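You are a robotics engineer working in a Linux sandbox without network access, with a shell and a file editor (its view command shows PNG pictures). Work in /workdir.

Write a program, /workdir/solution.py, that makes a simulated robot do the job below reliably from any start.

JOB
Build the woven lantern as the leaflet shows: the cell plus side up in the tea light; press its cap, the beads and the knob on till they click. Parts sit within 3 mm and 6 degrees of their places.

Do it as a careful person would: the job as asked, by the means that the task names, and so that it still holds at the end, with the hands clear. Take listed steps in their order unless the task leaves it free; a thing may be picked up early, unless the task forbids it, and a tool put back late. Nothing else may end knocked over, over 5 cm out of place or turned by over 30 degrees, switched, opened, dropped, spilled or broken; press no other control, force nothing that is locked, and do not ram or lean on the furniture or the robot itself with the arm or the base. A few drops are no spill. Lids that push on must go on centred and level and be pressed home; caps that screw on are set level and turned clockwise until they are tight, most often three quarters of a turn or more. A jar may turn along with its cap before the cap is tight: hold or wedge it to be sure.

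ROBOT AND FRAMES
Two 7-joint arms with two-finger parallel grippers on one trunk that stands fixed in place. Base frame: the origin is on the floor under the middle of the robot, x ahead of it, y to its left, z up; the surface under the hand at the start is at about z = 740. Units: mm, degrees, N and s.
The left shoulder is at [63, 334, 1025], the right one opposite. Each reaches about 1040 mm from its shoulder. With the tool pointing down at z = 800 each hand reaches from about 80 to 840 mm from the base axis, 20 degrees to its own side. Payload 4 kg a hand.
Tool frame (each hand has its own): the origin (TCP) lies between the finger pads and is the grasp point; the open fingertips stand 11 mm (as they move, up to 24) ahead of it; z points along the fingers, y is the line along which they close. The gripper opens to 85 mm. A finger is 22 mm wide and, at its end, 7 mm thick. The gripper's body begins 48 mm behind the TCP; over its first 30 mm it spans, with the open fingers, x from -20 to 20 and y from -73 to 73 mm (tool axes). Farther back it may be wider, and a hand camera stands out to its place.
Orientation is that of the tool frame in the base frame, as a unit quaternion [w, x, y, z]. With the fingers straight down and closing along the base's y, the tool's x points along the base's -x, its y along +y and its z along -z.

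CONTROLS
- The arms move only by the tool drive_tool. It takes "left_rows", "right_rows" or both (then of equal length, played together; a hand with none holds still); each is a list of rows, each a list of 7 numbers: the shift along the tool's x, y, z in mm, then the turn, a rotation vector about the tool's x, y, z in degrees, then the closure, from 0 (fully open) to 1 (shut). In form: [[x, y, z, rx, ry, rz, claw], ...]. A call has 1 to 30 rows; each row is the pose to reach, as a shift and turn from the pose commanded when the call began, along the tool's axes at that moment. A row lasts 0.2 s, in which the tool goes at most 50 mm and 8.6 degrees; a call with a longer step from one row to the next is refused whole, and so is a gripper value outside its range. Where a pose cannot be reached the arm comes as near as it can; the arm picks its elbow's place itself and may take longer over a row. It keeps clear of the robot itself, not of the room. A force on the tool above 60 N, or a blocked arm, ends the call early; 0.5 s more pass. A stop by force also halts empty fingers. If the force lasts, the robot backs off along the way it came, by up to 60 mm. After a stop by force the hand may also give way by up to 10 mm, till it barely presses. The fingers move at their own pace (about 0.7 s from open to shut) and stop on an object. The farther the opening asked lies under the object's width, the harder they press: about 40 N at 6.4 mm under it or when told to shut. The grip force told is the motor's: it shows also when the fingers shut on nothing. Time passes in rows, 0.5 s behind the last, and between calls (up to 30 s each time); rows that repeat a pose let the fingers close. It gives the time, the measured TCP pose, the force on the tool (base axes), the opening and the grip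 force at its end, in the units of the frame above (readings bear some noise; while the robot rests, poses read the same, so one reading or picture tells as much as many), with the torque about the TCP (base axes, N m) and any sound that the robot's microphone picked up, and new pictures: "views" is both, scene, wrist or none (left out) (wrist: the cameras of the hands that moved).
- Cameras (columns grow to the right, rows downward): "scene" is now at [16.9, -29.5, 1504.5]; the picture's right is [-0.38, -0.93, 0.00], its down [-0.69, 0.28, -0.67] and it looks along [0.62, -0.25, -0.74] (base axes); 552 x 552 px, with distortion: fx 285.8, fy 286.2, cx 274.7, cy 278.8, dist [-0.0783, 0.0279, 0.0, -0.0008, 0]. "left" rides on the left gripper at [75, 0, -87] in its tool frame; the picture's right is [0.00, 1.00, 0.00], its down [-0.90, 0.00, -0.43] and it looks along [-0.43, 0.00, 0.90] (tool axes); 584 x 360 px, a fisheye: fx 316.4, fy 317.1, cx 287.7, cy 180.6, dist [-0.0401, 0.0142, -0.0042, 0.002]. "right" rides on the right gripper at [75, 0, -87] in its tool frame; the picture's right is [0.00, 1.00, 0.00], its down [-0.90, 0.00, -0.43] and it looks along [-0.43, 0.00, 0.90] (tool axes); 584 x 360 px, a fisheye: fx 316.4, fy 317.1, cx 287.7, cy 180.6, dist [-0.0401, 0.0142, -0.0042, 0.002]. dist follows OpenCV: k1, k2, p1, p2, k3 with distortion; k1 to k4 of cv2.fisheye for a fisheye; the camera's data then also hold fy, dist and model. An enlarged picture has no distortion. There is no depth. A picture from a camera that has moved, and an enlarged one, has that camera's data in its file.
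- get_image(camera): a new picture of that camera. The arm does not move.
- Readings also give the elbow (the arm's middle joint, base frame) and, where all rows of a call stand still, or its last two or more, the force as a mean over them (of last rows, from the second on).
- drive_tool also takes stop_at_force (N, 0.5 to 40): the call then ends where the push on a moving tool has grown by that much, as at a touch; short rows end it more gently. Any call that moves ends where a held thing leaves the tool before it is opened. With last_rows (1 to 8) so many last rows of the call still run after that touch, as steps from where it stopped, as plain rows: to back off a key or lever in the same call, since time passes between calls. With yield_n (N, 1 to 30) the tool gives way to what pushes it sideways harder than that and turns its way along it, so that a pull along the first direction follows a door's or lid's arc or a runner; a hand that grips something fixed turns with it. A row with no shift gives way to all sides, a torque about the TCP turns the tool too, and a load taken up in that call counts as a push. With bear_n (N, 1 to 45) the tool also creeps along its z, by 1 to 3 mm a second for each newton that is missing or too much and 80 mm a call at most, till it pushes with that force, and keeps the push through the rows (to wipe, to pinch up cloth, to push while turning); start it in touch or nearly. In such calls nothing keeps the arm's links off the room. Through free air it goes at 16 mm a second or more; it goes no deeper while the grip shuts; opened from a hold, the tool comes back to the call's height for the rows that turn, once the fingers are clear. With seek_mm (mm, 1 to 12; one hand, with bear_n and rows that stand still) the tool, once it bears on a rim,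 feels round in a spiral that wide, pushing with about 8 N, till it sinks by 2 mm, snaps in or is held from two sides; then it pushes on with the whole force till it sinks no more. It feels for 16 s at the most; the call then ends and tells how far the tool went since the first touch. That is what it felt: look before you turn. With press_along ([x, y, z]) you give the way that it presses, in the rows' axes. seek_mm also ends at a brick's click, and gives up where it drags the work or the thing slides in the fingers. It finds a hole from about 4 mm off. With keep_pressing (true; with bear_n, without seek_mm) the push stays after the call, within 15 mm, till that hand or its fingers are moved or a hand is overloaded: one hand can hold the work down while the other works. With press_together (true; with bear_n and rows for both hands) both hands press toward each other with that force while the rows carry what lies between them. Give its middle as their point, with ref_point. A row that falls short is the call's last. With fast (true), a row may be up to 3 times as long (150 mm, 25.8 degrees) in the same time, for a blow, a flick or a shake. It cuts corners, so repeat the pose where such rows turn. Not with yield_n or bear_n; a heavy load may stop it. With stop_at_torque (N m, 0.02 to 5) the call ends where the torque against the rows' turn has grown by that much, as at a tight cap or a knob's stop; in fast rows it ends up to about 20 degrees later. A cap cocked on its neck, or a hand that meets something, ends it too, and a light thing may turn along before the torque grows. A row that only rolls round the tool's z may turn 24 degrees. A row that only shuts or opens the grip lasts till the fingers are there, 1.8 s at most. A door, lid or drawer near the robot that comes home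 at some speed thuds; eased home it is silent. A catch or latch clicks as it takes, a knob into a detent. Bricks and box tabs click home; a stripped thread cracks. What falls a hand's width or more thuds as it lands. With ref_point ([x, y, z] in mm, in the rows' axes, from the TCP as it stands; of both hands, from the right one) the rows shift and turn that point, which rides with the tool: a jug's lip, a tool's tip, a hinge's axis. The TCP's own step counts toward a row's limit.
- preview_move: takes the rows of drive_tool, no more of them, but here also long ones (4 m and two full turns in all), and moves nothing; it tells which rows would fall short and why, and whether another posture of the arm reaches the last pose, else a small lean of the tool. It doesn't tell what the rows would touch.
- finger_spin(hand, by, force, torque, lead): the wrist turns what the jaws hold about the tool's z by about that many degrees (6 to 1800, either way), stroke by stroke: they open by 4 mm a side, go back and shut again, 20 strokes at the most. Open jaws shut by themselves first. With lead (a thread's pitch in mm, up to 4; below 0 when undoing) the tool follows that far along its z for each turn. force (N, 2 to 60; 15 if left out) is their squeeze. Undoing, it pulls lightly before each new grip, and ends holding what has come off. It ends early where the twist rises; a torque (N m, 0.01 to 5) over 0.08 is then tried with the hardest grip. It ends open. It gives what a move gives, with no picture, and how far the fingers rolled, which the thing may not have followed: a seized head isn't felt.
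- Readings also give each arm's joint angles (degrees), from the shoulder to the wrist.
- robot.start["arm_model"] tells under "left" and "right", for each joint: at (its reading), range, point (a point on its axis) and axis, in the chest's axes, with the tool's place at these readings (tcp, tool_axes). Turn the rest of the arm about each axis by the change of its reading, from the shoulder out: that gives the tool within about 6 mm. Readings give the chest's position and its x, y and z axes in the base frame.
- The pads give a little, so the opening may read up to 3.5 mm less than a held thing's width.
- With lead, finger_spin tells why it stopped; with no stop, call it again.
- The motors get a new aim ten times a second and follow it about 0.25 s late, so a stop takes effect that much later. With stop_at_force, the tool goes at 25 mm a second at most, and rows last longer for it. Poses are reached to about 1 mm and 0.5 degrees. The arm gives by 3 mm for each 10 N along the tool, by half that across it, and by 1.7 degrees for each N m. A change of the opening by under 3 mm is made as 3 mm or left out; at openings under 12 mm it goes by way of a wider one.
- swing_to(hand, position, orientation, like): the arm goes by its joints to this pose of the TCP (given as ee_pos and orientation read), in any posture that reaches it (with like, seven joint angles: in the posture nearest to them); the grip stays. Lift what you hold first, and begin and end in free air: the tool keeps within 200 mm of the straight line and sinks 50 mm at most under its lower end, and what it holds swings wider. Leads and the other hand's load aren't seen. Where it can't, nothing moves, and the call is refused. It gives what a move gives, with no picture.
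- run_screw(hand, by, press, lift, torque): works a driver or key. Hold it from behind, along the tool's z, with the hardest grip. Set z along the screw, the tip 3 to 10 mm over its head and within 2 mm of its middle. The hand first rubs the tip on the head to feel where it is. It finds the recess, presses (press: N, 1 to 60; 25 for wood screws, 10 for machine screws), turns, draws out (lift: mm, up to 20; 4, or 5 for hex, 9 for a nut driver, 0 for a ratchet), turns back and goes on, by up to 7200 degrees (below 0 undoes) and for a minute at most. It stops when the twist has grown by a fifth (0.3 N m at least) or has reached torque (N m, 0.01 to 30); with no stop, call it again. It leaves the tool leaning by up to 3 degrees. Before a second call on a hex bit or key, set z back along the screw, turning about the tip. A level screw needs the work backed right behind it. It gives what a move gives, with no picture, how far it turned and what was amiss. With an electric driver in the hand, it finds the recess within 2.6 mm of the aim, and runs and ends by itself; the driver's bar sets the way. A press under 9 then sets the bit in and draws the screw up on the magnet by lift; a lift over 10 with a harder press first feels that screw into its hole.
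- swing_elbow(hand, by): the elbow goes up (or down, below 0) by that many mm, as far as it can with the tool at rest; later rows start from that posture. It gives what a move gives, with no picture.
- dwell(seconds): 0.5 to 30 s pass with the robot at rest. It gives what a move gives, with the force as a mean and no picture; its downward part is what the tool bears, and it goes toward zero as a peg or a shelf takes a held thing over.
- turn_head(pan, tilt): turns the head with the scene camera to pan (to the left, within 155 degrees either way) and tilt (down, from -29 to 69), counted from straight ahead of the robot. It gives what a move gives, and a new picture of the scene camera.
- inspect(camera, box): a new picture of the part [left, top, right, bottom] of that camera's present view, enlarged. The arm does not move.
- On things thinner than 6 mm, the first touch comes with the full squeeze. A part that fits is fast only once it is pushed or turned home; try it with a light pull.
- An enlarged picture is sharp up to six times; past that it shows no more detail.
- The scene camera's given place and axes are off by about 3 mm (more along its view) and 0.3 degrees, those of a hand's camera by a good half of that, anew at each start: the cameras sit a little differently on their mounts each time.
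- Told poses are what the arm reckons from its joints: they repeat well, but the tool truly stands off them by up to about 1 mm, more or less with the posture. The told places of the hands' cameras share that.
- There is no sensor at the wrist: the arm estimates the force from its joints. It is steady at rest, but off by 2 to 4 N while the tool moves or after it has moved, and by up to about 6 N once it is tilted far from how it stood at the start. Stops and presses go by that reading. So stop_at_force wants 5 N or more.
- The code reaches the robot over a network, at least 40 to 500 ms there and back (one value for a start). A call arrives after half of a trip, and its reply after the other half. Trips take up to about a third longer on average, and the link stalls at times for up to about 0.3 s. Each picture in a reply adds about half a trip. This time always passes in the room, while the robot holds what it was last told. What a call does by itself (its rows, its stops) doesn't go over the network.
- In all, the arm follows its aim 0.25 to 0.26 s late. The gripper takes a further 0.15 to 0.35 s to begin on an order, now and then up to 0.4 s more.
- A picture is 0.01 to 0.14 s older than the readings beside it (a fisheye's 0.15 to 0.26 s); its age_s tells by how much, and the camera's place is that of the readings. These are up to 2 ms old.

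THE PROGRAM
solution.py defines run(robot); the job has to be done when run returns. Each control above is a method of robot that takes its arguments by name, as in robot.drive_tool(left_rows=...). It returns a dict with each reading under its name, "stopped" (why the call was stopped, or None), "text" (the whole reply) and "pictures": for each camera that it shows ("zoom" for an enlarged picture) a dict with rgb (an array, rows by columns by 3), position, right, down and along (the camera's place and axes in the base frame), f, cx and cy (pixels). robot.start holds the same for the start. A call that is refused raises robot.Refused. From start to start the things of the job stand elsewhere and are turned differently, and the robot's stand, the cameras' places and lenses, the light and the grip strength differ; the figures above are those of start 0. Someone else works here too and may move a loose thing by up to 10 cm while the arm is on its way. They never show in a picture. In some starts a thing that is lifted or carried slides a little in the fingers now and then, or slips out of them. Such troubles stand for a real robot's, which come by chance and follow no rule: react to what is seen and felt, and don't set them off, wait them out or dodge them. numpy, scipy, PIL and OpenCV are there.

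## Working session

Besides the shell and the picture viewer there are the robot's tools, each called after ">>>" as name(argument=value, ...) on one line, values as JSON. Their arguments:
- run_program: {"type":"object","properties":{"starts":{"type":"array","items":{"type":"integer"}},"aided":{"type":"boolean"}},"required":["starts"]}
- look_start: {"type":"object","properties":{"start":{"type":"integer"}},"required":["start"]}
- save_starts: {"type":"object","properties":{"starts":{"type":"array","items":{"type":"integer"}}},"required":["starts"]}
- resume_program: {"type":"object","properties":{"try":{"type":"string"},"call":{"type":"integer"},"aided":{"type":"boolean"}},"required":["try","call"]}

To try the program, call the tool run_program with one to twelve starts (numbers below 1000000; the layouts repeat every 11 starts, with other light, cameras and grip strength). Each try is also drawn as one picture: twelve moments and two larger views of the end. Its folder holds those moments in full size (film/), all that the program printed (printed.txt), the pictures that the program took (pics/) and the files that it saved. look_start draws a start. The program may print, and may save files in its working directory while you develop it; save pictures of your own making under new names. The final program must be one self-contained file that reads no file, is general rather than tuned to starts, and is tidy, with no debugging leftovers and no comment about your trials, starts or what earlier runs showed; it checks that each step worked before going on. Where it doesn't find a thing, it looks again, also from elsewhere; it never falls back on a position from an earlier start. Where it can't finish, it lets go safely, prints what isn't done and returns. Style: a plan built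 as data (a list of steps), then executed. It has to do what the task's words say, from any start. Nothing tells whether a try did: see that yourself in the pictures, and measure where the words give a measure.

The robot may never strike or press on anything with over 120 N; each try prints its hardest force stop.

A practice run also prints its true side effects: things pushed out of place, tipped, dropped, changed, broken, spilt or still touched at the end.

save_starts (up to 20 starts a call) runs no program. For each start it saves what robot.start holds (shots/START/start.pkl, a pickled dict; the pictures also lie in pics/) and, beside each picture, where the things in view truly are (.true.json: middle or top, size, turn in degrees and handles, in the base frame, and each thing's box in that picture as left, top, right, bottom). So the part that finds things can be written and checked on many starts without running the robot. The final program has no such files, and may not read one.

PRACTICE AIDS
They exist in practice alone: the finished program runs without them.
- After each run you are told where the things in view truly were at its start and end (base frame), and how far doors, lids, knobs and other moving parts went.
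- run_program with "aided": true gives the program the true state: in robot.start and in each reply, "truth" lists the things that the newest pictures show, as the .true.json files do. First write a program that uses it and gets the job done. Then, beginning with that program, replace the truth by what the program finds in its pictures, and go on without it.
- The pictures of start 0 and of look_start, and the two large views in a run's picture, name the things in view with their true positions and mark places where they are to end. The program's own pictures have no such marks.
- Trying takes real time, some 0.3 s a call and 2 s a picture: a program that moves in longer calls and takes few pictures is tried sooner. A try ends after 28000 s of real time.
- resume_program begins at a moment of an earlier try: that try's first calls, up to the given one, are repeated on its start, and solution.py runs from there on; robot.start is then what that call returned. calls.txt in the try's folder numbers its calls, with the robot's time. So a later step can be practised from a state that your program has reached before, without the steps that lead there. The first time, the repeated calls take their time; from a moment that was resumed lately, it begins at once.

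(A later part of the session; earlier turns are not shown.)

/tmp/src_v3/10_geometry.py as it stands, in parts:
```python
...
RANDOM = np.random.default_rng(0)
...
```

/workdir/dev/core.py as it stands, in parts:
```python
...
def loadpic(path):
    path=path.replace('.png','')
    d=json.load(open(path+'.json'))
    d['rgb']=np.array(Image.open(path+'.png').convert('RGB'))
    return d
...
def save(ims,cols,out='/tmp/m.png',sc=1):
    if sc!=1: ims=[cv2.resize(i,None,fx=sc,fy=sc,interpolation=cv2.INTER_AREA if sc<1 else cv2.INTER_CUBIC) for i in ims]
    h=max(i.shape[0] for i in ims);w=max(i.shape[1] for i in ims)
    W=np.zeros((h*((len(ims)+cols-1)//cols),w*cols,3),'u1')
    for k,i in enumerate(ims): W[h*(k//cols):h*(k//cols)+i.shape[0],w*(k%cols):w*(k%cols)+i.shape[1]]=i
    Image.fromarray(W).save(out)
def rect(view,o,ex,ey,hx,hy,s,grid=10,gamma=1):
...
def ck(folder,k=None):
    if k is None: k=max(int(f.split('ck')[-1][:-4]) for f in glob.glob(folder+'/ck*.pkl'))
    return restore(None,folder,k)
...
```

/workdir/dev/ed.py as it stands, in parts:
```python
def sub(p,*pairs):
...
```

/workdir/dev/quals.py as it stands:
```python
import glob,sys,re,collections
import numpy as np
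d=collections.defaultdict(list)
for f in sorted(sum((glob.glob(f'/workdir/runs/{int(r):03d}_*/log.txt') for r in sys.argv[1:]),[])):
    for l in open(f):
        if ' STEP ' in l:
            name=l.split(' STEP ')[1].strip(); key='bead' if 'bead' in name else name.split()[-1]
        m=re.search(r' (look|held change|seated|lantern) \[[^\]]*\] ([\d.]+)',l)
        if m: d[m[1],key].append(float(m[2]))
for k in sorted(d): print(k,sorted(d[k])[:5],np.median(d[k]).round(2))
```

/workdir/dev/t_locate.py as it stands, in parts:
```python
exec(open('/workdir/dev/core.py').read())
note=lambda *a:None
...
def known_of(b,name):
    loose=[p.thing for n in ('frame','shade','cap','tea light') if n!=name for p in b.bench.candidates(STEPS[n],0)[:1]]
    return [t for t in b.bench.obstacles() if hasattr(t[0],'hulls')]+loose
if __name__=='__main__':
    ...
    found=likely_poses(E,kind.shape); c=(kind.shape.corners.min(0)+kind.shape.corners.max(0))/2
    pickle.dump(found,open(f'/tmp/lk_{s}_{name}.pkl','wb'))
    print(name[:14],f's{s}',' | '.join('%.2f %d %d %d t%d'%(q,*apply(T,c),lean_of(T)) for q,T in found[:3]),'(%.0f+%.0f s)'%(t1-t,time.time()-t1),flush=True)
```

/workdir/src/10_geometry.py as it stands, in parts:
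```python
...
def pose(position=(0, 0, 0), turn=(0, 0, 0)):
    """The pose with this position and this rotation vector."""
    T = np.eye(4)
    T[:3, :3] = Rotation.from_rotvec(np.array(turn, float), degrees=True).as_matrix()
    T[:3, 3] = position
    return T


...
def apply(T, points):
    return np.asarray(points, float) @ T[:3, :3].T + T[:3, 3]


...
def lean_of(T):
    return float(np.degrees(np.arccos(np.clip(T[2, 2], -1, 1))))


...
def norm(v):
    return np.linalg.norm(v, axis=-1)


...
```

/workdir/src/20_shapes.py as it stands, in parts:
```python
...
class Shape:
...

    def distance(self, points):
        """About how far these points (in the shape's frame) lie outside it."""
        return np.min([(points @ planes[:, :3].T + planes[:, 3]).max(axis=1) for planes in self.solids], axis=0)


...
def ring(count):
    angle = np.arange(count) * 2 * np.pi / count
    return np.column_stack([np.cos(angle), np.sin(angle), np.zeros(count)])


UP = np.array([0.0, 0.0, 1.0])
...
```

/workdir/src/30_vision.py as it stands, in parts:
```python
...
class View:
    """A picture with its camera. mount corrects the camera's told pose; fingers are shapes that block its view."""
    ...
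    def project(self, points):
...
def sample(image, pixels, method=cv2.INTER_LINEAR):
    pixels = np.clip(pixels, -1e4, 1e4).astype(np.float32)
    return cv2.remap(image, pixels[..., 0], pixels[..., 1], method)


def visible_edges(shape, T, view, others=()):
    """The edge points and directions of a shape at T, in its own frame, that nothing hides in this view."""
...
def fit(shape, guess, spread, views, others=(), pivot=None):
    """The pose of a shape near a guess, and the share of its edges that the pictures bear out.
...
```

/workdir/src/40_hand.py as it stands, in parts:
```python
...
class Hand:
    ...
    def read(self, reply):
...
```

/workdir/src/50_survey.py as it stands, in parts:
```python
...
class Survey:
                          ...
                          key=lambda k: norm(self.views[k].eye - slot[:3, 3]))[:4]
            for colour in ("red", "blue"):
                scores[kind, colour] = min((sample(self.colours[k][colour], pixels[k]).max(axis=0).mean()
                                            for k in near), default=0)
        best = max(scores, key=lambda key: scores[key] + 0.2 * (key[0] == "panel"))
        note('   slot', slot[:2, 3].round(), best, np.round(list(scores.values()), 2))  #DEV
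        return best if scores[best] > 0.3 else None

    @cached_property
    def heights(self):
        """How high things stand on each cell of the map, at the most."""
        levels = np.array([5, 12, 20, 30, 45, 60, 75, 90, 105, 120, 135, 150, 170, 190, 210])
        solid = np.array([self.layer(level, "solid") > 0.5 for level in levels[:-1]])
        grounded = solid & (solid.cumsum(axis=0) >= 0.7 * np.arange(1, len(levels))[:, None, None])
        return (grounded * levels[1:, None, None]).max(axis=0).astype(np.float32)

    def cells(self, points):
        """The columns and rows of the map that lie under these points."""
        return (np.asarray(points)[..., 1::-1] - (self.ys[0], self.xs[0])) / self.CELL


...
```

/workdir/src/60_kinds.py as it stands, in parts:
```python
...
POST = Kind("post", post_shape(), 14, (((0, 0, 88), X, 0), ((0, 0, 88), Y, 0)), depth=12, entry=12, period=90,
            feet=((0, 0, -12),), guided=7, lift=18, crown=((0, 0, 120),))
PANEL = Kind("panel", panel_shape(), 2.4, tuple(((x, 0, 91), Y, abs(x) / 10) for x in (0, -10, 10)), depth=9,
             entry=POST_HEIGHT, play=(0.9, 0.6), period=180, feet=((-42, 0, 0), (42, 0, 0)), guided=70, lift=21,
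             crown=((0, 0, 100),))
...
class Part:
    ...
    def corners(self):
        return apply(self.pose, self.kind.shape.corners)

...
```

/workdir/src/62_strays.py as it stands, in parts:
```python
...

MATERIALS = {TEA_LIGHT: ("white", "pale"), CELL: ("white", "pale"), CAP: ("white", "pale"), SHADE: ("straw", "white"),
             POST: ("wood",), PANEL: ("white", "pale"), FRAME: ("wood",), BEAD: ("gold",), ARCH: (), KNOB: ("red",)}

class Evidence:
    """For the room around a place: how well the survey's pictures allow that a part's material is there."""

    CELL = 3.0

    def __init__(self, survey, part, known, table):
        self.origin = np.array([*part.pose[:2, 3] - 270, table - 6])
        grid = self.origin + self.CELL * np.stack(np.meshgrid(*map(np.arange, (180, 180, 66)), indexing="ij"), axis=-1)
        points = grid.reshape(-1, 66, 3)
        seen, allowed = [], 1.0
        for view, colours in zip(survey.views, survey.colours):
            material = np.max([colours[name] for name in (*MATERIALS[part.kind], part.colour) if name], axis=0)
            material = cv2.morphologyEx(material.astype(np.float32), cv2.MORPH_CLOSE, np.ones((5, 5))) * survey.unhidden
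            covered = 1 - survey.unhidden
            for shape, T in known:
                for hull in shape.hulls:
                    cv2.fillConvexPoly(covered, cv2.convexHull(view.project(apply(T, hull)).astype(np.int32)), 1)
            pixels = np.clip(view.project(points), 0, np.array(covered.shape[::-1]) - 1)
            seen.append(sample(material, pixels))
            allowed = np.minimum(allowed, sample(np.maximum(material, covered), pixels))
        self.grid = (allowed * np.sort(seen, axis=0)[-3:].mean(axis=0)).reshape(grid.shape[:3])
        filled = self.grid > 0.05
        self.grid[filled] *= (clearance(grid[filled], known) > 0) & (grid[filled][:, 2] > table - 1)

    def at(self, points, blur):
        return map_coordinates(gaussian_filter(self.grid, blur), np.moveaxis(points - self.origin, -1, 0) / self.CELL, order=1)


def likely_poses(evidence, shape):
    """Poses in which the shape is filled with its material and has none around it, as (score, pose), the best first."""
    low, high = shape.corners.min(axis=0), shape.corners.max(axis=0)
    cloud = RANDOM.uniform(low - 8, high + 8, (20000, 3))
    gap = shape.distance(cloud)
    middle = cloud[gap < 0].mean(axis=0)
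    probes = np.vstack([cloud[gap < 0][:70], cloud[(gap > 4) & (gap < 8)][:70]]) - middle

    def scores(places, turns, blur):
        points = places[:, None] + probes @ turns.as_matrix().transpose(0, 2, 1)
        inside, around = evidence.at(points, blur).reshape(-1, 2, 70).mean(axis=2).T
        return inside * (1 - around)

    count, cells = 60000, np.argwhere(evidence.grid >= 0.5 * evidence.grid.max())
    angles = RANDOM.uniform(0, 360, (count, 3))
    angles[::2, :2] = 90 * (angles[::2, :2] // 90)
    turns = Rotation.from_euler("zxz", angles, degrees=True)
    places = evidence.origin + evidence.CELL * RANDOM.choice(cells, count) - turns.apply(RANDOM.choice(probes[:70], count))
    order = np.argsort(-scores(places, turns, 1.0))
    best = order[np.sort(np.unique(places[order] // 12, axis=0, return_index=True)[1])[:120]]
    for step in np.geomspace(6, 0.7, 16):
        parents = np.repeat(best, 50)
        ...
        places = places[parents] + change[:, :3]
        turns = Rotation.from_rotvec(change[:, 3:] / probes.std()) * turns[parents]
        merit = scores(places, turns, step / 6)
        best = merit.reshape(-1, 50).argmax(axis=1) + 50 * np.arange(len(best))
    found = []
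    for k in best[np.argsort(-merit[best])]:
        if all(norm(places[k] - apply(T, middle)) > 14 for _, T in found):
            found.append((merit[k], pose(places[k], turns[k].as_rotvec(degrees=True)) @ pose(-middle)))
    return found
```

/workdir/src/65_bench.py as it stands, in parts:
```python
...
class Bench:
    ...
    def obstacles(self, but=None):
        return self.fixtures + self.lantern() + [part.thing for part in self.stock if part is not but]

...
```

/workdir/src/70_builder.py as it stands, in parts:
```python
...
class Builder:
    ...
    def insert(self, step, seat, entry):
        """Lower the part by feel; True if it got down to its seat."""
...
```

```bash
cd /workdir && cat > /tmp/e.py <<'EOF'
import sys; sys.path.insert(0,'/workdir/dev')
from ed import sub
sub('src/62_strays.py',
('MATERIALS =','class Evidence'),'''WHITE = ("white", "pale")
MATERIALS = {"tea light": WHITE, "cell": WHITE, "cap": WHITE, "shade": ("straw", *WHITE), "post": ("wood",),
             "frame": ("wood",), "bead": ("gold",), "knob": ("red",)}


''',
('            material = np.max(','            covered = 1'),'''            material = np.max([colours[name] for name in MATERIALS.get(part.kind.name, [part.colour])], axis=0)
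            weave = np.ones((13, 13) if part.kind is PANEL else (5, 5))
            material = cv2.morphologyEx(material.astype(np.float32), cv2.MORPH_CLOSE, weave) * survey.unhidden
''',
'seen.append(sample(material, pixels))','seen.append(sample(material * (1 - 0.4 * covered), pixels))',
'''    low, high = shape.corners.min(axis=0), shape.corners.max(axis=0)
    cloud = RANDOM.uniform(low - 8, high + 8, (20000, 3))
    gap = shape.distance(cloud)
    middle = cloud[gap < 0].mean(axis=0)
''','''    cloud = RANDOM.uniform(shape.corners.min(axis=0) - 8, shape.corners.max(axis=0) + 8, (20000, 3))
    gap, middle = shape.distance(cloud), shape.middle
''',
'return inside * (1 - around)','return inside - 0.8 * around',
'evidence.grid >= 0.5 * evidence.grid.max()','evidence.grid >= 0.4 * evidence.grid.max()',
'''    return found

''','''    return found


def turned_about_middle(shape, T, turn):
    return T @ pose(shape.middle, turn) @ pose(-shape.middle)


def how_it_lies(kind, guess, views, others):
    """Try every way up at about this pose; gives the pose that the pictures bear out best, and how well."""
    shape = kind.shape
    if kind.period:
        turns = [(0, 180, 0), (0, 90 * (kind is PANEL), 45 * (kind is POST)), (0, 0, 0)]
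        spread = (3, 3, 3, 4, 4, 12 if kind is POST else 4)
    else:
        guess = pose(apply(guess, shape.middle) - shape.middle)
        turns = [(0, 0, 0), (180, 0, 0)] + [lean * axis for lean in (30, 60, 90, 120, 150) for axis in ring(12)]
        spread = (3, 3, 3, 7, 7, 0)

    def refined(T, share):
        T, quality = fit(shape, T, np.multiply(spread, share), views, others, T @ pose(shape.middle))
        return (quality - 0.35) * sum(len(visible_edges(shape, T, view, others)[0]) for view in views), quality, T

    tries = sorted((refined(turned_about_middle(shape, guess, turn), 1) for turn in turns), key=lambda t: -t[0])
    _, quality, T = max(tries[:1] + [refined(T, share) for _, _, T in tries[:3] for share in (1, 0.4)], key=lambda t: t[0])
    return T, quality

''')
sub('src/20_shapes.py','''    def distance(self, points):''','''    @cached_property
    def middle(self):
        """About where its weight is centred; every shape here is balanced about its z axis."""
        cloud = RANDOM.uniform(self.corners.min(axis=0), self.corners.max(axis=0), (20000, 3))
        return cloud[self.distance(cloud) < 0].mean(axis=0) * UP

    def distance(self, points):''')
sub('dev/t_locate.py','''    return [t for t in b.bench.obstacles() if hasattr(t[0],'hulls')]+loose''','''    for sh,_ in b.bench.obstacles():
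        if not hasattr(sh,'hulls'): sh.hulls=[sh.corners]
    return b.bench.obstacles()+loose''',
("    pickle.dump(found",""),'''    out=[]
    for q,T in found[:2 if kind.period else 1]:
        views=sorted(b.bench.survey.views,key=lambda v:norm(v.eye-(60,0,0)-T[:3,3])-1000*sample(b.bench.survey.unhidden,v.project(apply(T,c))[None,None])[0,0])[:3]
        T,e=how_it_lies(kind,T,views,known); out.append('%.2f %.2f %d %d %d t%d'%(q,e,*apply(T,c),lean_of(T)))
    print(name[:14],f's{s}',' | '.join(out),'%.0fs'%(time.time()-t),flush=True)
''')
EOF
python3 /tmp/e.py
(OMP_NUM_THREADS=1 python3 dev/t_locate.py 0,1 > /tmp/l1.txt 2>&1 & OMP_NUM_THREADS=1 python3 dev/t_locate.py 3,5 > /tmp/l2.txt 2>&1; wait); sort /tmp/l1.txt /tmp/l2.txt | cut -c1-120
```

```text
bead on the fa s0 0.83 0.95 480 -299 748 t119 22s
bead on the fa s1 0.86 0.90 545 -352 747 t86 22s
bead on the fa s3 0.87 0.95 560 -520 747 t87 23s
bead on the fa s5 0.95 0.92 522 -288 749 t145 21s
blue arch s0 0.80 0.73 642 -516 753 t100 | 0.73 0.55 638 -527 748 t99 14s
blue arch s1 0.50 0.95 577 -635 761 t86 | 0.47 0.46 578 -610 794 t103 13s
blue arch s3 0.77 0.83 636 -501 755 t72 | 0.59 0.61 626 -512 753 t89 14s
blue arch s5 0.64 0.50 545 -534 757 t23 | 0.57 0.47 532 -519 760 t21 13s
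cap s0 0.84 0.82 661 -254 757 t14 29s
cap s1 0.86 0.74 439 -277 747 t169 26s
cap s3 0.66 0.82 488 -167 755 t11 27s
cap s5 0.80 0.76 517 -293 752 t117 27s
cell s0 0.88 0.94 579 -329 743 t3 24s
cell s1 0.87 0.91 493 -252 743 t4 22s
cell s3 0.86 0.97 591 -326 742 t14 24s
cell s5 0.87 1.00 494 -213 742 t12 22s
far panel s0 0.63 0.80 645 -535 754 t88 | 0.60 0.83 644 -530 745 t88 14s
far panel s3 0.62 0.56 651 -530 785 t158 | 0.60 0.57 651 -541 759 t33 14s
far right post s0 0.91 0.82 673 -133 751 t85 | 0.77 0.58 677 -151 749 t92 15s
far right post s1 0.62 0.53 751 -32 777 t172 | 0.61 0.56 757 -116 813 t7 14s
far right post s3 0.92 0.82 748 -344 742 t91 | 0.81 0.69 736 -357 745 t92 15s
far right post s5 0.86 0.73 699 -359 750 t91 | 0.77 0.54 707 -346 775 t51 15s
frame s0 0.53 0.40 647 -205 786 t102 | 0.52 0.47 621 -271 796 t102 14s
frame s1 0.82 0.90 773 -444 744 t0 | 0.65 0.54 745 -441 744 t177 13s
frame s3 0.73 0.81 748 -476 756 t12 | 0.63 0.81 748 -476 756 t12 13s
frame s5 0.64 0.75 725 -416 759 t15 | 0.62 0.75 725 -416 758 t14 13s
knob s0 0.94 0.93 703 -526 748 t147 25s
knob s3 0.96 0.93 408 -178 748 t151 24s
knob s5 0.51 0.85 588 -419 774 t150 26s
near left post s0 0.84 0.85 673 -133 751 t84 | 0.82 0.63 677 -151 750 t89 15s
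near left post s1 0.89 0.80 692 -103 754 t88 | 0.80 0.56 685 -121 747 t84 14s
near left post s3 0.92 0.82 745 -348 744 t89 | 0.87 0.82 662 -278 747 t89 15s
near left post s5 0.80 0.62 707 -361 749 t88 | 0.77 0.49 708 -355 787 t36 15s
red arch s0 0.80 0.80 637 -498 754 t109 | 0.68 0.49 628 -488 763 t99 15s
red arch s1 0.87 0.65 545 -498 768 t177 | 0.77 0.60 545 -507 771 t152 14s
red arch s3 0.79 0.87 492 -617 753 t116 | 0.68 0.74 494 -607 754 t113 14s
red arch s5 0.79 0.97 610 -514 741 t90 | 0.60 0.66 625 -515 741 t91 14s
right panel s0 0.36 0.54 616 -625 800 t174 | 0.34 0.52 710 -634 805 t85 15s
right panel s1 0.40 0.60 660 -618 811 t3 | 0.39 0.66 660 -664 764 t87 14s
right panel s3 0.38 0.55 614 -613 807 t24 | 0.35 0.60 639 -626 812 t106 14s
right panel s5 0.61 0.58 577 -515 752 t74 | 0.61 0.52 584 -530 747 t84 14s
shade s0 0.60 0.78 620 -154 771 t83 29s
shade s1 0.55 0.77 549 -184 768 t92 28s
shade s3 0.60 0.89 452 -337 768 t90 29s
shade s5 0.81 0.82 399 -367 776 t1 29s
tea light s0 0.89 0.66 612 -230 749 t5 30s
tea light s1 0.92 0.64 384 -487 748 t5 28s
tea light s3 0.83 0.72 579 -293 748 t15 30s
tea light s5 0.87 0.89 719 -279 747 t169 27s
```

```bash
cd /workdir && cat > /tmp/a.py <<'EOF'
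exec(open('/workdir/dev/core.py').read())
ims=[]
for r in '020_start1 020_start6 020_start8 020_start10 020_start22 020_start23 020_start24 020_start25'.split():
    F='/workdir/runs/'+r; b=ck(F,1)
    L=open(F+'/log.txt').read().split('STEP cell')[1]; l=[x for x in L.split('\n') if ' look ' in x][0]
    x=np.array(l.split('[')[1].split(']')[0].split(),float); T=pose(x[:3])
    for f in sorted(glob.glob(F+'/pics/*_zoom.json'))[:25]:
        v=View(loadpic(f[:-5]),b.hand.mount)
        if norm(v.project(x[:3])-292)<70 and norm(v.eye-x[:3])<200:
            im=rect(v,apply(T,(0,0,5)),(1,0,0),(0,1,0),14,14,5,0); ims.append(im)
            g=im.mean(2); rr=np.hypot(*np.mgrid[-70:71,-70:71])/5
            print(r,round(g[rr<1].mean()/np.median(g[(rr>6)&(rr<10)]),2),round(np.percentile(g[rr<4],10)/np.median(g[rr<10]),2),end='; '); break
save(ims,8)
EOF
python3 /tmp/a.py; echo; python3 dev/quals.py runs/020_* | cut -c1-150 | head -14
```

```text
020_start1 0.26 0.26; 020_start6 0.28 0.27; 020_start8 0.49 0.46; 020_start10 0.4 0.41; 020_start22 0.32 0.27; 020_start23 0.26 0.26; 020_start24 0.25 0.26; 020_start25 0.27 0.26; Traceback (most recent call last):
  File "/workdir/dev/quals.py", line 4, in <module>
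    for f in sorted(sum((glob.glob(f'/workdir/runs/{int(r):03d}_*/log.txt') for r in sys.argv[1:]),[])):
                    ~~~^^^^^^^^^^^^^^^^^^^^^^^^^^^^^^^^^^^^^^^^^^^^^^^^^^^^^^^^^^^^^^^^^^^^^^^^^^^^^^^
  File "/workdir/dev/quals.py", line 4, in <genexpr>
    for f in sorted(sum((glob.glob(f'/workdir/runs/{int(r):03d}_*/log.txt') for r in sys.argv[1:]),[])):
                                                    ~~~^^^
ValueError: invalid literal for int() with base 10: 'runs/020_start1'
```

View /tmp/m.png

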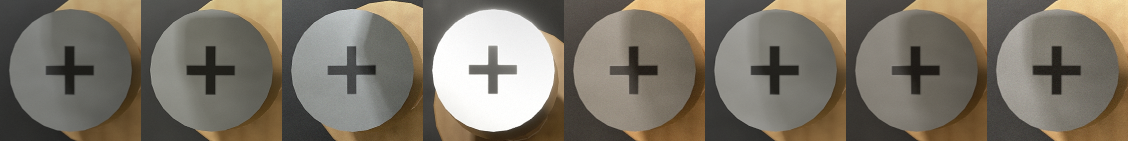

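```bash
cd /workdir && ls && wc -l src/*.py && ls dev runs | head -120
```

```text
__pycache__
dev
pics
runs
shots
solution.py
src
start0
   85 src/10_geometry.py
  134 src/20_shapes.py
  107 src/25_parts.py
  174 src/30_vision.py
  211 src/40_hand.py
  164 src/50_survey.py
  106 src/60_kinds.py
   92 src/62_strays.py
  174 src/65_bench.py
  387 src/70_builder.py
 1634 total
dev:
build.sh
core.py
ed.py
hooks.py
lg.sh
lib0.py
mkcases.py
mont.py
off.py
quals.py
t_locate.py
tries.py
undef.py
x_drop.py
x_press.py
x_seek.py
x_settle.py
x_shade.py
x_survey.py
x_wedge.py

runs:
002_start0
003_start0
004_start0
005_start0
006_start11
006_start12
006_start13
006_start14
006_start15
006_start16
006_start17
006_start18
006_start19
006_start20
006_start21
006_start5
007_start0
008_start0
009_start0
010_start0
011_start0
012_start0
012_start1
012_start2
012_start3
012_start4
012_start5
013_start0
014_start0
015_start2
016_start2
016_start5
017_start2
017_start5
018_start0
018_start1
018_start10
018_start3
018_start4
018_start6
018_start7
018_start8
018_start9
019_start8
020_start1
020_start10
020_start22
020_start23
020_start24
020_start25
020_start6
020_start8
021_start6
022_start6
023_start6
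024_start24
025_start24
026_start24
027_start24
028_start0
028_start1
028_start3
028_start5
```

```bash
cd /workdir && cat src/70_builder.py
```

```text
# ---------------------------------------------------------------- building

def calibrate(views, base):
    """The camera's mount and the base's pose that best explain several views of the base."""
    matched = []
    for view in views:
        T, quality = fit(BASE, base, (3, 3, 2, 0.3, 0.3, 1.5), [view])
        note('  calib view', p6(T), round(quality, 2))  #DEV
        if quality < 0.45:
            raise Trouble("the base is not clearly seen")
        points, tangents = visible_edges(BASE, T, view)
        matched.append((view, points, view.match(apply(T, points), tangents @ T[:3, :3].T, 3)))

    def residuals(x):
        for view in views:
            view.camera = moved(view.told, x[:6])
        T = moved(base, [*x[6:9], 0, 0, x[9]])
        return np.concatenate([x / (2, 2, 2, 0.2, 0.2, 0.2, 5, 5, 0.1, 3)]
                              + [0.3 * misfit(view, apply(T, points), match) for view, points, match in matched])

    x = least_squares(residuals, np.zeros(10)).x
    note('  calibrated', x.round(2))  #DEV
    return moved(np.eye(4), x[:6]), moved(base, [*x[6:9], 0, 0, x[9]])


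# Where a part is aimed, in units of its play, if it doesn't go in at once.
NUDGES = ((0, 0), (0, 0), (0, 1), (0, -1), (1.4, 0), (-1.4, 0), (0, 2), (0, -2), (1, 1), (-1, -1), (-1, 1), (1, -1))


class Builder:
    """The right hand builds; the left hand's camera watches from the side."""

    def __init__(self, robot):
        self.hand, self.watcher = Hand(robot, "right"), Hand(robot, "left")
        self.bench = None
        self.held = self.lost = self.origin = None
        self.watching = None

    # ---- getting about

    @property
    def load(self):
        """The held part, in the base frame."""
        return self.held.moved_to(self.hand.pose @ self.held.pose)

    def gripper(self):
        return [self.hand.thing]

    def feel(self, *waypoints, **options):
        """Move; False if a touch ended the move."""
        arrived = self.hand.move(*waypoints, **options)
        alarm = "left the tool" in str(self.hand.stopped)
        if self.held and (alarm or not self.hand.grips(self.held.kind.width)):
            note('  left the tool at', p6(self.load.pose), self.hand.width, self.hand.squeeze)  #DEV
            self.hand.grip(self.hand.opening)
            if not self.hand.grips(self.held.kind.width):
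                self.lost, self.held = self.load, None
                raise Trouble(f"the {self.lost.kind.name} has slipped out of the fingers")
        return arrived

    def go(self, *waypoints, **options):
        if not self.feel(*waypoints, **options):
            raise Trouble(f"the arm stopped on its way ({self.hand.stopped})")

    def aloft(self, T):
        """T, raised until the gripper and its load pass over everything on the table."""
        parts = [*self.bench.built.values(), *self.bench.stock] if self.bench else []
        top = max([part.corners[:, 2].max() for part in parts], default=TABLE + 145)
        lowest = apply(T, gripper_shape(self.hand.opening).corners)[:, 2].min()
        if self.held:
            lowest = min(lowest, apply(T, self.held.corners)[:, 2].min())
        return self.hand.within_reach(shift(z=max(0, top + 22 - lowest)) @ T)

    def travel(self, goal):
        """Up, across with the wrist turning the way that its joint allows, and down to the goal."""
        start, end = self.aloft(self.hand.aim), self.aloft(goal)
        self.go(start, *(self.aloft(under_way(start, end, share)) for share in (0.25, 0.5, 0.75)), end)
        self.hand.raise_elbow()
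        self.go(goal, step=25)

    def watch(self, wanted):
        """Bring the left hand's camera to bear on the lantern, or take it out of the way."""
        watcher = self.watcher
        if wanted and not self.watching:
            middle = apply(self.bench.base, (0, 0, 100))
            yaw = np.degrees(np.arctan2(*(middle - watcher.shoulder)[1::-1])) - 3
            watcher.move(tool(middle, yaw, -42) @ pose(-CAMERA_AT - 620 * CAMERA_ALONG))
        elif not wanted and self.watching is not False:
            parked = tool(watcher.shoulder + (300, -120, 60), 0)
            if not watcher.move(shift(z=max(0, parked[2, 3] - 80 - watcher.pose[2, 3])) @ watcher.aim, parked):
                watcher.swing_to(parked)
        self.watching = wanted

    # ---- looking

    def look_around(self):
        """Survey the table from above; each time from slightly different places."""
        hand, views = self.hand, []
        self.watch(False)
        offset = np.array([*RANDOM.uniform(0, 30, 2), 0])
        spots = [(x, y) for k, y in enumerate((190, -70, -320)) for x in (320, 490, 680)[::1 if k % 2 == 0 else -1]]
        self.go(self.aloft(hand.aim))
        hand.opening = WIDEST
        for x, y in spots:
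            place = (hand.shoulder[0] + x, hand.shoulder[1] + y, TABLE + 290) + offset
            goal = hand.within_reach(tool(place, 180, min(20, (x - 320) / 10)))
            self.go(goal) if views else self.travel(goal)
            views.append(hand.picture())
        survey = Survey(views, unhidden_pixels(hand), hand.shoulder)
        if self.bench:
            self.bench.survey, self.bench.passed_over = survey, []
        return survey

    def prepare(self):
        """Find the base, learn from it how the hand's camera sits on its mount, and take stock of the table."""
        hand, survey = self.hand, self.look_around()
        found = survey.find("base", 0.75)
        if not found:
            raise Trouble("the base is not to be seen")
        base = pose(found[0][1][:3, 3] + (0, 0, BASE_TOP), (0, 0, wrap(yaw_of(found[0][1]), 90)))
        hand.opening = 0
        self.travel(tool(apply(base, (-42, 0, fingertips(0) + 8))))
        if self.feel(shift(z=-16) @ hand.aim, step=1.5, stop_at_force=6):
            raise Trouble("the base is not to be felt")
        base[2, 3] = hand.pose[2, 3] - fingertips(0)
        self.go(shift(z=30) @ hand.aim, step=10)
        hand.opening, views = WIDEST, []
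        for yaw, tilt, distance in ((180, 0, 210), (270, 0, 270), (90, 0, 270), (180, 25, 280)):
            self.travel(tool(base[:3, 3], yaw, tilt) @ pose(-CAMERA_AT - distance * CAMERA_ALONG))
            views.append(hand.enlarged(apply(base, BASE.corners)))
        hand.mount, base = calibrate(views, base)
        for view in survey.views:
            view.camera = view.told @ hand.mount
        self.bench = Bench(Survey(survey.views, survey.unhidden, hand.shoulder), base)

    def both_views(self, points):
        self.watch(True)
        return [self.hand.enlarged(points), self.watcher.enlarged(points)]

    # ---- taking a part

    def fetch(self, step):
        """Get a part for this step into the fingers, looking again if none is where it was last seen."""
        bench = self.bench
        for looked in range(3):
            for part in bench.candidates(step, self.hand.shoulder)[:3]:
                bench.passed_over.append((part.kind, part.pose[:2, 3]))
                if self.take(part, lambda in_hand: choose_seat(self.hand, bench, step, in_hand)[0]):
                    return
            if looked < 2:
                self.look_around()
        raise Trouble(f"no {step.kind.name} was found")

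    def look_closely(self, part, above):
        """The part as the hand's camera sees it from above its hold, or None if it isn't there."""
        hand, kind, views = self.hand, part.kind, []
        racked = kind.name not in LOOKS
        stations = [above]
        if racked:
            stations.insert(0, pose(45 * unit((hand.shoulder - above[:3, 3]) * (1, 1, 0)) + 30 * UP) @ above)
        for station in map(hand.within_reach, stations):
            self.go(station, step=25) if views else self.travel(station)
            views.append(hand.enlarged(part.corners))
        others = self.bench.obstacles(but=part)
        spread = (2.5, 2.5, 0.5, 0.5 * racked, 0.3 * racked, 1.5 if kind.period else 0)
        T, quality = max((fit(*part.thing, spread, views, others) for _ in range(2)), key=lambda found: found[1])
        note('  look', p6(T), round(quality, 2)); show('look ' + kind.name, views, [(kind.shape, T)], others)  #DEV
        upright = pose(apply(T, 8 * UP) - 8 * UP, (0, 0, yaw_of(T)))
        return part.moved_to(upright) if quality > 0.42 else None

    def take(self, seen, later):
        """Look closely at the part, grip it and lift it. False if it isn't there or can't be had."""
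        hand, kind = self.hand, seen.kind
        hold = choose_hold(hand, self.bench, seen, later)
        if hold is None:
            return False
        if self.watching and norm(hold[:2, 3] - self.watcher.pose[:2, 3]) < 230:
            self.watch(False)
        hand.opening = kind.width + PLAY
        rise = seen.corners[:, 2].max() - apply(hold, gripper_shape(hand.opening).corners)[:, 2].min()
        part = self.look_closely(seen, shift(z=rise + 18) @ hold)
        if part is None:
            return False
        hold = part.pose @ inv(seen.pose) @ hold
        self.go(hand.within_reach(shift(z=rise + 5) @ hold), step=10)
        self.go(hold, step=4, stop_at_force=8)
        hand.settle(hold, within=0.6)
        hand.grip_gently(kind.width) if kind is SHADE else hand.grip(0)
        note('  gripped', hand.width, hand.squeeze, hand.force)  #DEV
        if not (hand.grips(kind.width) and -4.5 < hand.width - kind.width < 2):
            hand.grip(kind.width + PLAY)
            return False
        in_hand = inv(hand.pose) @ part.pose
        self.held = part.moved_to(shift(y=-gripped_point(kind, in_hand)[1]) @ in_hand)
        self.bench.stock = [other for other in self.bench.stock if other is not seen]
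        self.origin = part
        if not self.feel(shift(z=kind.lift) @ hand.aim, step=5, stop_at_force=9) and "force" in str(hand.stopped):
            self.lost = part.moved_to(self.let_go())
            raise Trouble(f"the {kind.name} is stuck")
        return True

    # ---- fitting a part

    def see_lantern(self, views, others):
        """Follow any shift of the lantern, and bring the side camera into agreement with the hand's."""
        bench = self.bench
        marks = bench.landmarks()
        others = others + [thing for thing in bench.lantern() if thing[0] not in dict(marks)]
        middle = bench.base @ shift(z=POST_HEIGHT * (len(bench.built) > 5))
        change, quality = fit(Assembly(marks), np.eye(4), (0.8, 0.8, 0, 0, 0, 0.4), views[:1], others, middle)
        if quality > 0.42:
            bench.shift_lantern(change)
        error, agreed = fit(Assembly(bench.landmarks()), np.eye(4), (2, 2, 2, 0.15, 0.15, 0.15), views[1:], others, middle)
        note('  lantern', p6(inv(middle) @ change @ middle)[[0, 1, 5]], round(quality, 2), p6(inv(middle) @ error @ middle), round(agreed, 2))  #DEV
        if agreed > 0.42:
            views[1].camera = inv(error) @ views[1].camera
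            self.watcher.mount = inv(views[1].told) @ views[1].camera
        show('lantern', views, bench.landmarks(), others)  #DEV

    def line_up(self, step):
        """Measure how the part sits in the fingers, and how the parts stand that are to take it."""
        hand, bench, kind = self.hand, self.bench, step.kind
        ground = bench.built["frame"].corners if "frame" in bench.built else apply(bench.base, BASE.corners)
        views = self.both_views(np.vstack([self.load.corners, ground]))
        self.see_lantern(views, self.gripper() + [self.load.thing])
        for name in set(step.on) - {"frame"}:
            taker = bench.built[name]
            spread = (0.5, 0.5, 0, 0, 0, 0) if taker.kind is TEA_LIGHT else (0.1, 0.1, 0, 0.3, 0.3, 0.3)
            T, quality = fit(*taker.thing, spread, views, self.gripper() + [self.load.thing] + bench.lantern([name]))
            if quality > 0.5:
                taker.pose = T
        others = self.gripper() + bench.lantern()
        pads = at(hand.pose, apply(hand.pose, gripped_point(kind, self.held.pose)))
        firm = 0 if kind.is_ball else 0.8 if kind is FRAME else 0.4
        T, quality = max((fit(*self.load.thing, (slide, 0.3, slide, firm, slide * (firm > 0), firm), views, others, pads)
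                          for slide in (1.5, 5)), key=lambda found: found[1])
        note('  held change', p6(inv(pads) @ T @ inv(self.load.pose) @ pads), round(quality, 2), 'w', hand.width); show('held ' + step.name, views, [(kind.shape, T)], others)  #DEV
        if quality < 0.4:
            raise Trouble(f"the {kind.name} is not seen in the fingers")
        self.held.pose = inv(hand.pose) @ T

    def splay(self, step):
        """By how much a panel's two posts lean apart, as they do if one of its edges has missed its groove."""
        posts = [self.bench.built[name] for name in step.on]
        views = self.both_views(np.vstack([post.corners for post in posts]))
        others = self.gripper() + [self.load.thing] + self.bench.lantern(step.on)
        found = [fit(*post.thing, (0.2, 0.2, 0.1, 0.3, 2, 0.5), views, others, at(self.load.pose, post.pose[:3, 3]))
                 for post in posts]
        a, b = (apply(T, POST.crown[0]) for T, _ in found)
        note('  splay', round(norm(a - b) - 2 * POST_SPAN, 1), [(p6(inv(post.pose) @ T)[3:], round(q, 2)) for post, (T, q) in zip(posts, found)]); show('splay', views, [(POST.shape, T) for T, _ in found], others)  #DEV
        return norm(a - b) - 2 * POST_SPAN

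    def insert(self, step, seat, entry):
        """Lower the part by feel; True if it got down to its seat."""
        kind = step.kind

        def height():
            return self.load.pose[2, 3] - seat[2, 3]

        clear = self.feel(shift(z=-8) @ self.hand.aim, step=1.5, stop_at_force=6)
        if kind is PANEL and (clear or height() < entry - 2.5):
            self.feel(shift(z=24 - height()) @ self.hand.aim, step=4, stop_at_force=7)
            if self.splay(step) > 6:
                return False
        for force in (7, 10):
            if (clear or height() < entry - 2.5) and height() > kind.drop + 0.4 * (force - 6):
                clear = self.feel(shift(z=kind.drop - height() - 4) @ self.hand.aim, step=2, stop_at_force=force)
        note('  down', p6(inv(seat) @ self.load.pose), self.hand.force)  #DEV
        return height() < kind.drop + kind.guided

    def put(self, step):
        """Carry the held part to its seat, work it in and let go."""
        hand, kind = self.hand, step.kind
        entry = 2 * kind.entry if step.name == "blue arch" else kind.entry
        hover = {SHADE: 46, POST: 70}.get(kind, entry + 13)
        seat = choose_seat(hand, self.bench, step, self.held.pose)[1]
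        if seat is None:
            raise Trouble(f"the {kind.name} can't be fitted as it is held")

        def over(height):
            return shift(z=height) @ seat @ inv(self.held.pose)

        self.travel(over(hover))
        for nudge in NUDGES:
            self.line_up(step)
            seat = nearest_alike(kind, self.bench.seat(step), seat)
            start = pose(seat[:3, :2] @ np.multiply(nudge, kind.play)) @ over(entry + 2)
            self.go(over(hover), start, step=6)
            hand.settle(start, apply(self.held.pose, kind.feet), (*np.multiply(0.55, kind.play), 0.9), seat[:3, :3])
            if self.insert(step, seat, entry):
                return self.let_go()
            self.go(over(hover), step=6)
        raise Trouble(f"the {kind.name} doesn't go into its seat")

    def let_go(self):
        hand, part = self.hand, self.load
        if hand.force[2] > 5:
            hand.move(shift(z=hand.force[2] / 3) @ hand.aim)
        self.held = None
        hand.grip(part.kind.width + RELEASE)
        rise = part.corners[:, 2].max() - apply(hand.pose, gripper_shape(hand.opening).corners)[:, 2].min()
        self.go(hand.within_reach(shift(z=rise + 15) @ hand.aim), step=10)
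        return part.pose

    def press(self, part):
        """Press on the part with the fingertips; if it is one that clicks, harder and harder until it does."""
        hand, clicks = self.hand, self.hand.clicks
        hand.opening = 16 if part.kind is CAP else 0
        crown = max(apply(part.pose, part.kind.crown), key=lambda point: point[2])
        on_top = tool(crown + (1 + fingertips(hand.opening)) * UP, heading(hand.aim))
        self.go(shift(z=36) @ on_top, step=10)
        self.go(shift(z=6) @ on_top, step=6)
        self.feel(shift(z=-6) @ on_top, step=1.5, stop_at_force=6)
        proud = hand.pose[2, 3] - on_top[2, 3]
        note('  touched', round(proud, 2))  #DEV
        if not part.kind.clicks:
            self.feel(shift(z=-part.kind.guided - 6) @ hand.aim, step=2, stop_at_force=11)
        for force in (12, 18, 24, 30, 37, 45, 45):
            if part.kind.clicks and hand.clicks == clicks and abs(proud) < 2.5:
                hand.drive([hand.aim] * 6, bear_n=force)
                note('  pressed', force, round(hand.pose[2, 3] - on_top[2, 3], 2))  #DEV
        self.go(shift(z=3) @ hand.pose, shift(z=36) @ on_top, step=5)

    def look_at_seat(self, step, left_at):
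        """The part as it sits in its seat or where it was let go above it, or None if it isn't seen there."""
        kind, seat = step.kind, self.bench.seat(step)
        views = self.both_views(np.vstack([apply(T, kind.shape.corners) for T in (seat, left_at)]))
        others = self.gripper() + self.bench.lantern()
        lean, turn, high = 0 if kind.is_ball else 0.6, 1 if kind.period else 0, max(left_at[2, 3] - seat[2, 3], 4)
        T, quality = fit(kind.shape, seat, (0.6, 0.6, 1.2, lean, lean, turn), views, others)
        U, loosely = fit(kind.shape, shift(z=high / 2) @ seat, (1, 1, high / 3, 4 * lean, 4 * lean, turn), views, others)
        if loosely > quality + 0.1:
            T, quality = U, loosely
        note('  seated', p6(inv(seat) @ T), round(quality, 2)); show('seated ' + step.name, views, [(kind.shape, T)], others)  #DEV
        return Part(kind, T, step.colour) if quality > 0.45 else None

    def attempt(self, step):
        kind, hand = step.kind, self.hand
        if not self.held:
            self.fetch(step)
        clicks = hand.clicks
        left_at = self.put(step)
        seat = self.bench.seat(step)
        if kind.clicks and hand.clicks == clicks:
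            self.press(Part(kind, seat))
        for _ in range(4):
            part = self.look_at_seat(step, left_at)
            if part is None:
                self.lost = Part(kind, left_at, step.colour)
                raise Trouble(f"the {kind.name} is not seen in its seat")
            high = (apply(part.pose, kind.feet) - apply(seat, kind.feet))[:, 2].max()
            if high < (2.2 if kind.drop else 1.5) and lean_of(part.pose) < 4 and (hand.clicks > clicks or not kind.clicks):
                self.bench.built[step.name] = part
                return
            if kind.crown:
                self.press(part)
        self.lost = part
        raise Trouble(f"the {kind.name} doesn't sit right")

    def carry_out(self, step):
        note('STEP', step.name); checkpoint(self, step)  #DEV
        for _ in range(3):
            try:
                if self.lost:
                    self.look_around()
                    checkpoint(self, 'lost%d' % _S['calls'])  #DEV
                    self.lost = None
                    self.bench.stock.append(self.origin)
                return self.attempt(step)
            except Trouble as trouble:
                print(f"{step.name}: {trouble}")
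                note('TROUBLE', trouble)  #DEV
                if "found" in str(trouble):
                    break
        raise Trouble(f"the {step.name} could not be fitted")


def run(robot):
    builder, steps = resume(robot)  #DEV
    try:
        if not builder.bench:
            builder.prepare()
        for step in steps:
            builder.carry_out(step)
    except Trouble as trouble:
        print("Stopped:", trouble)
```

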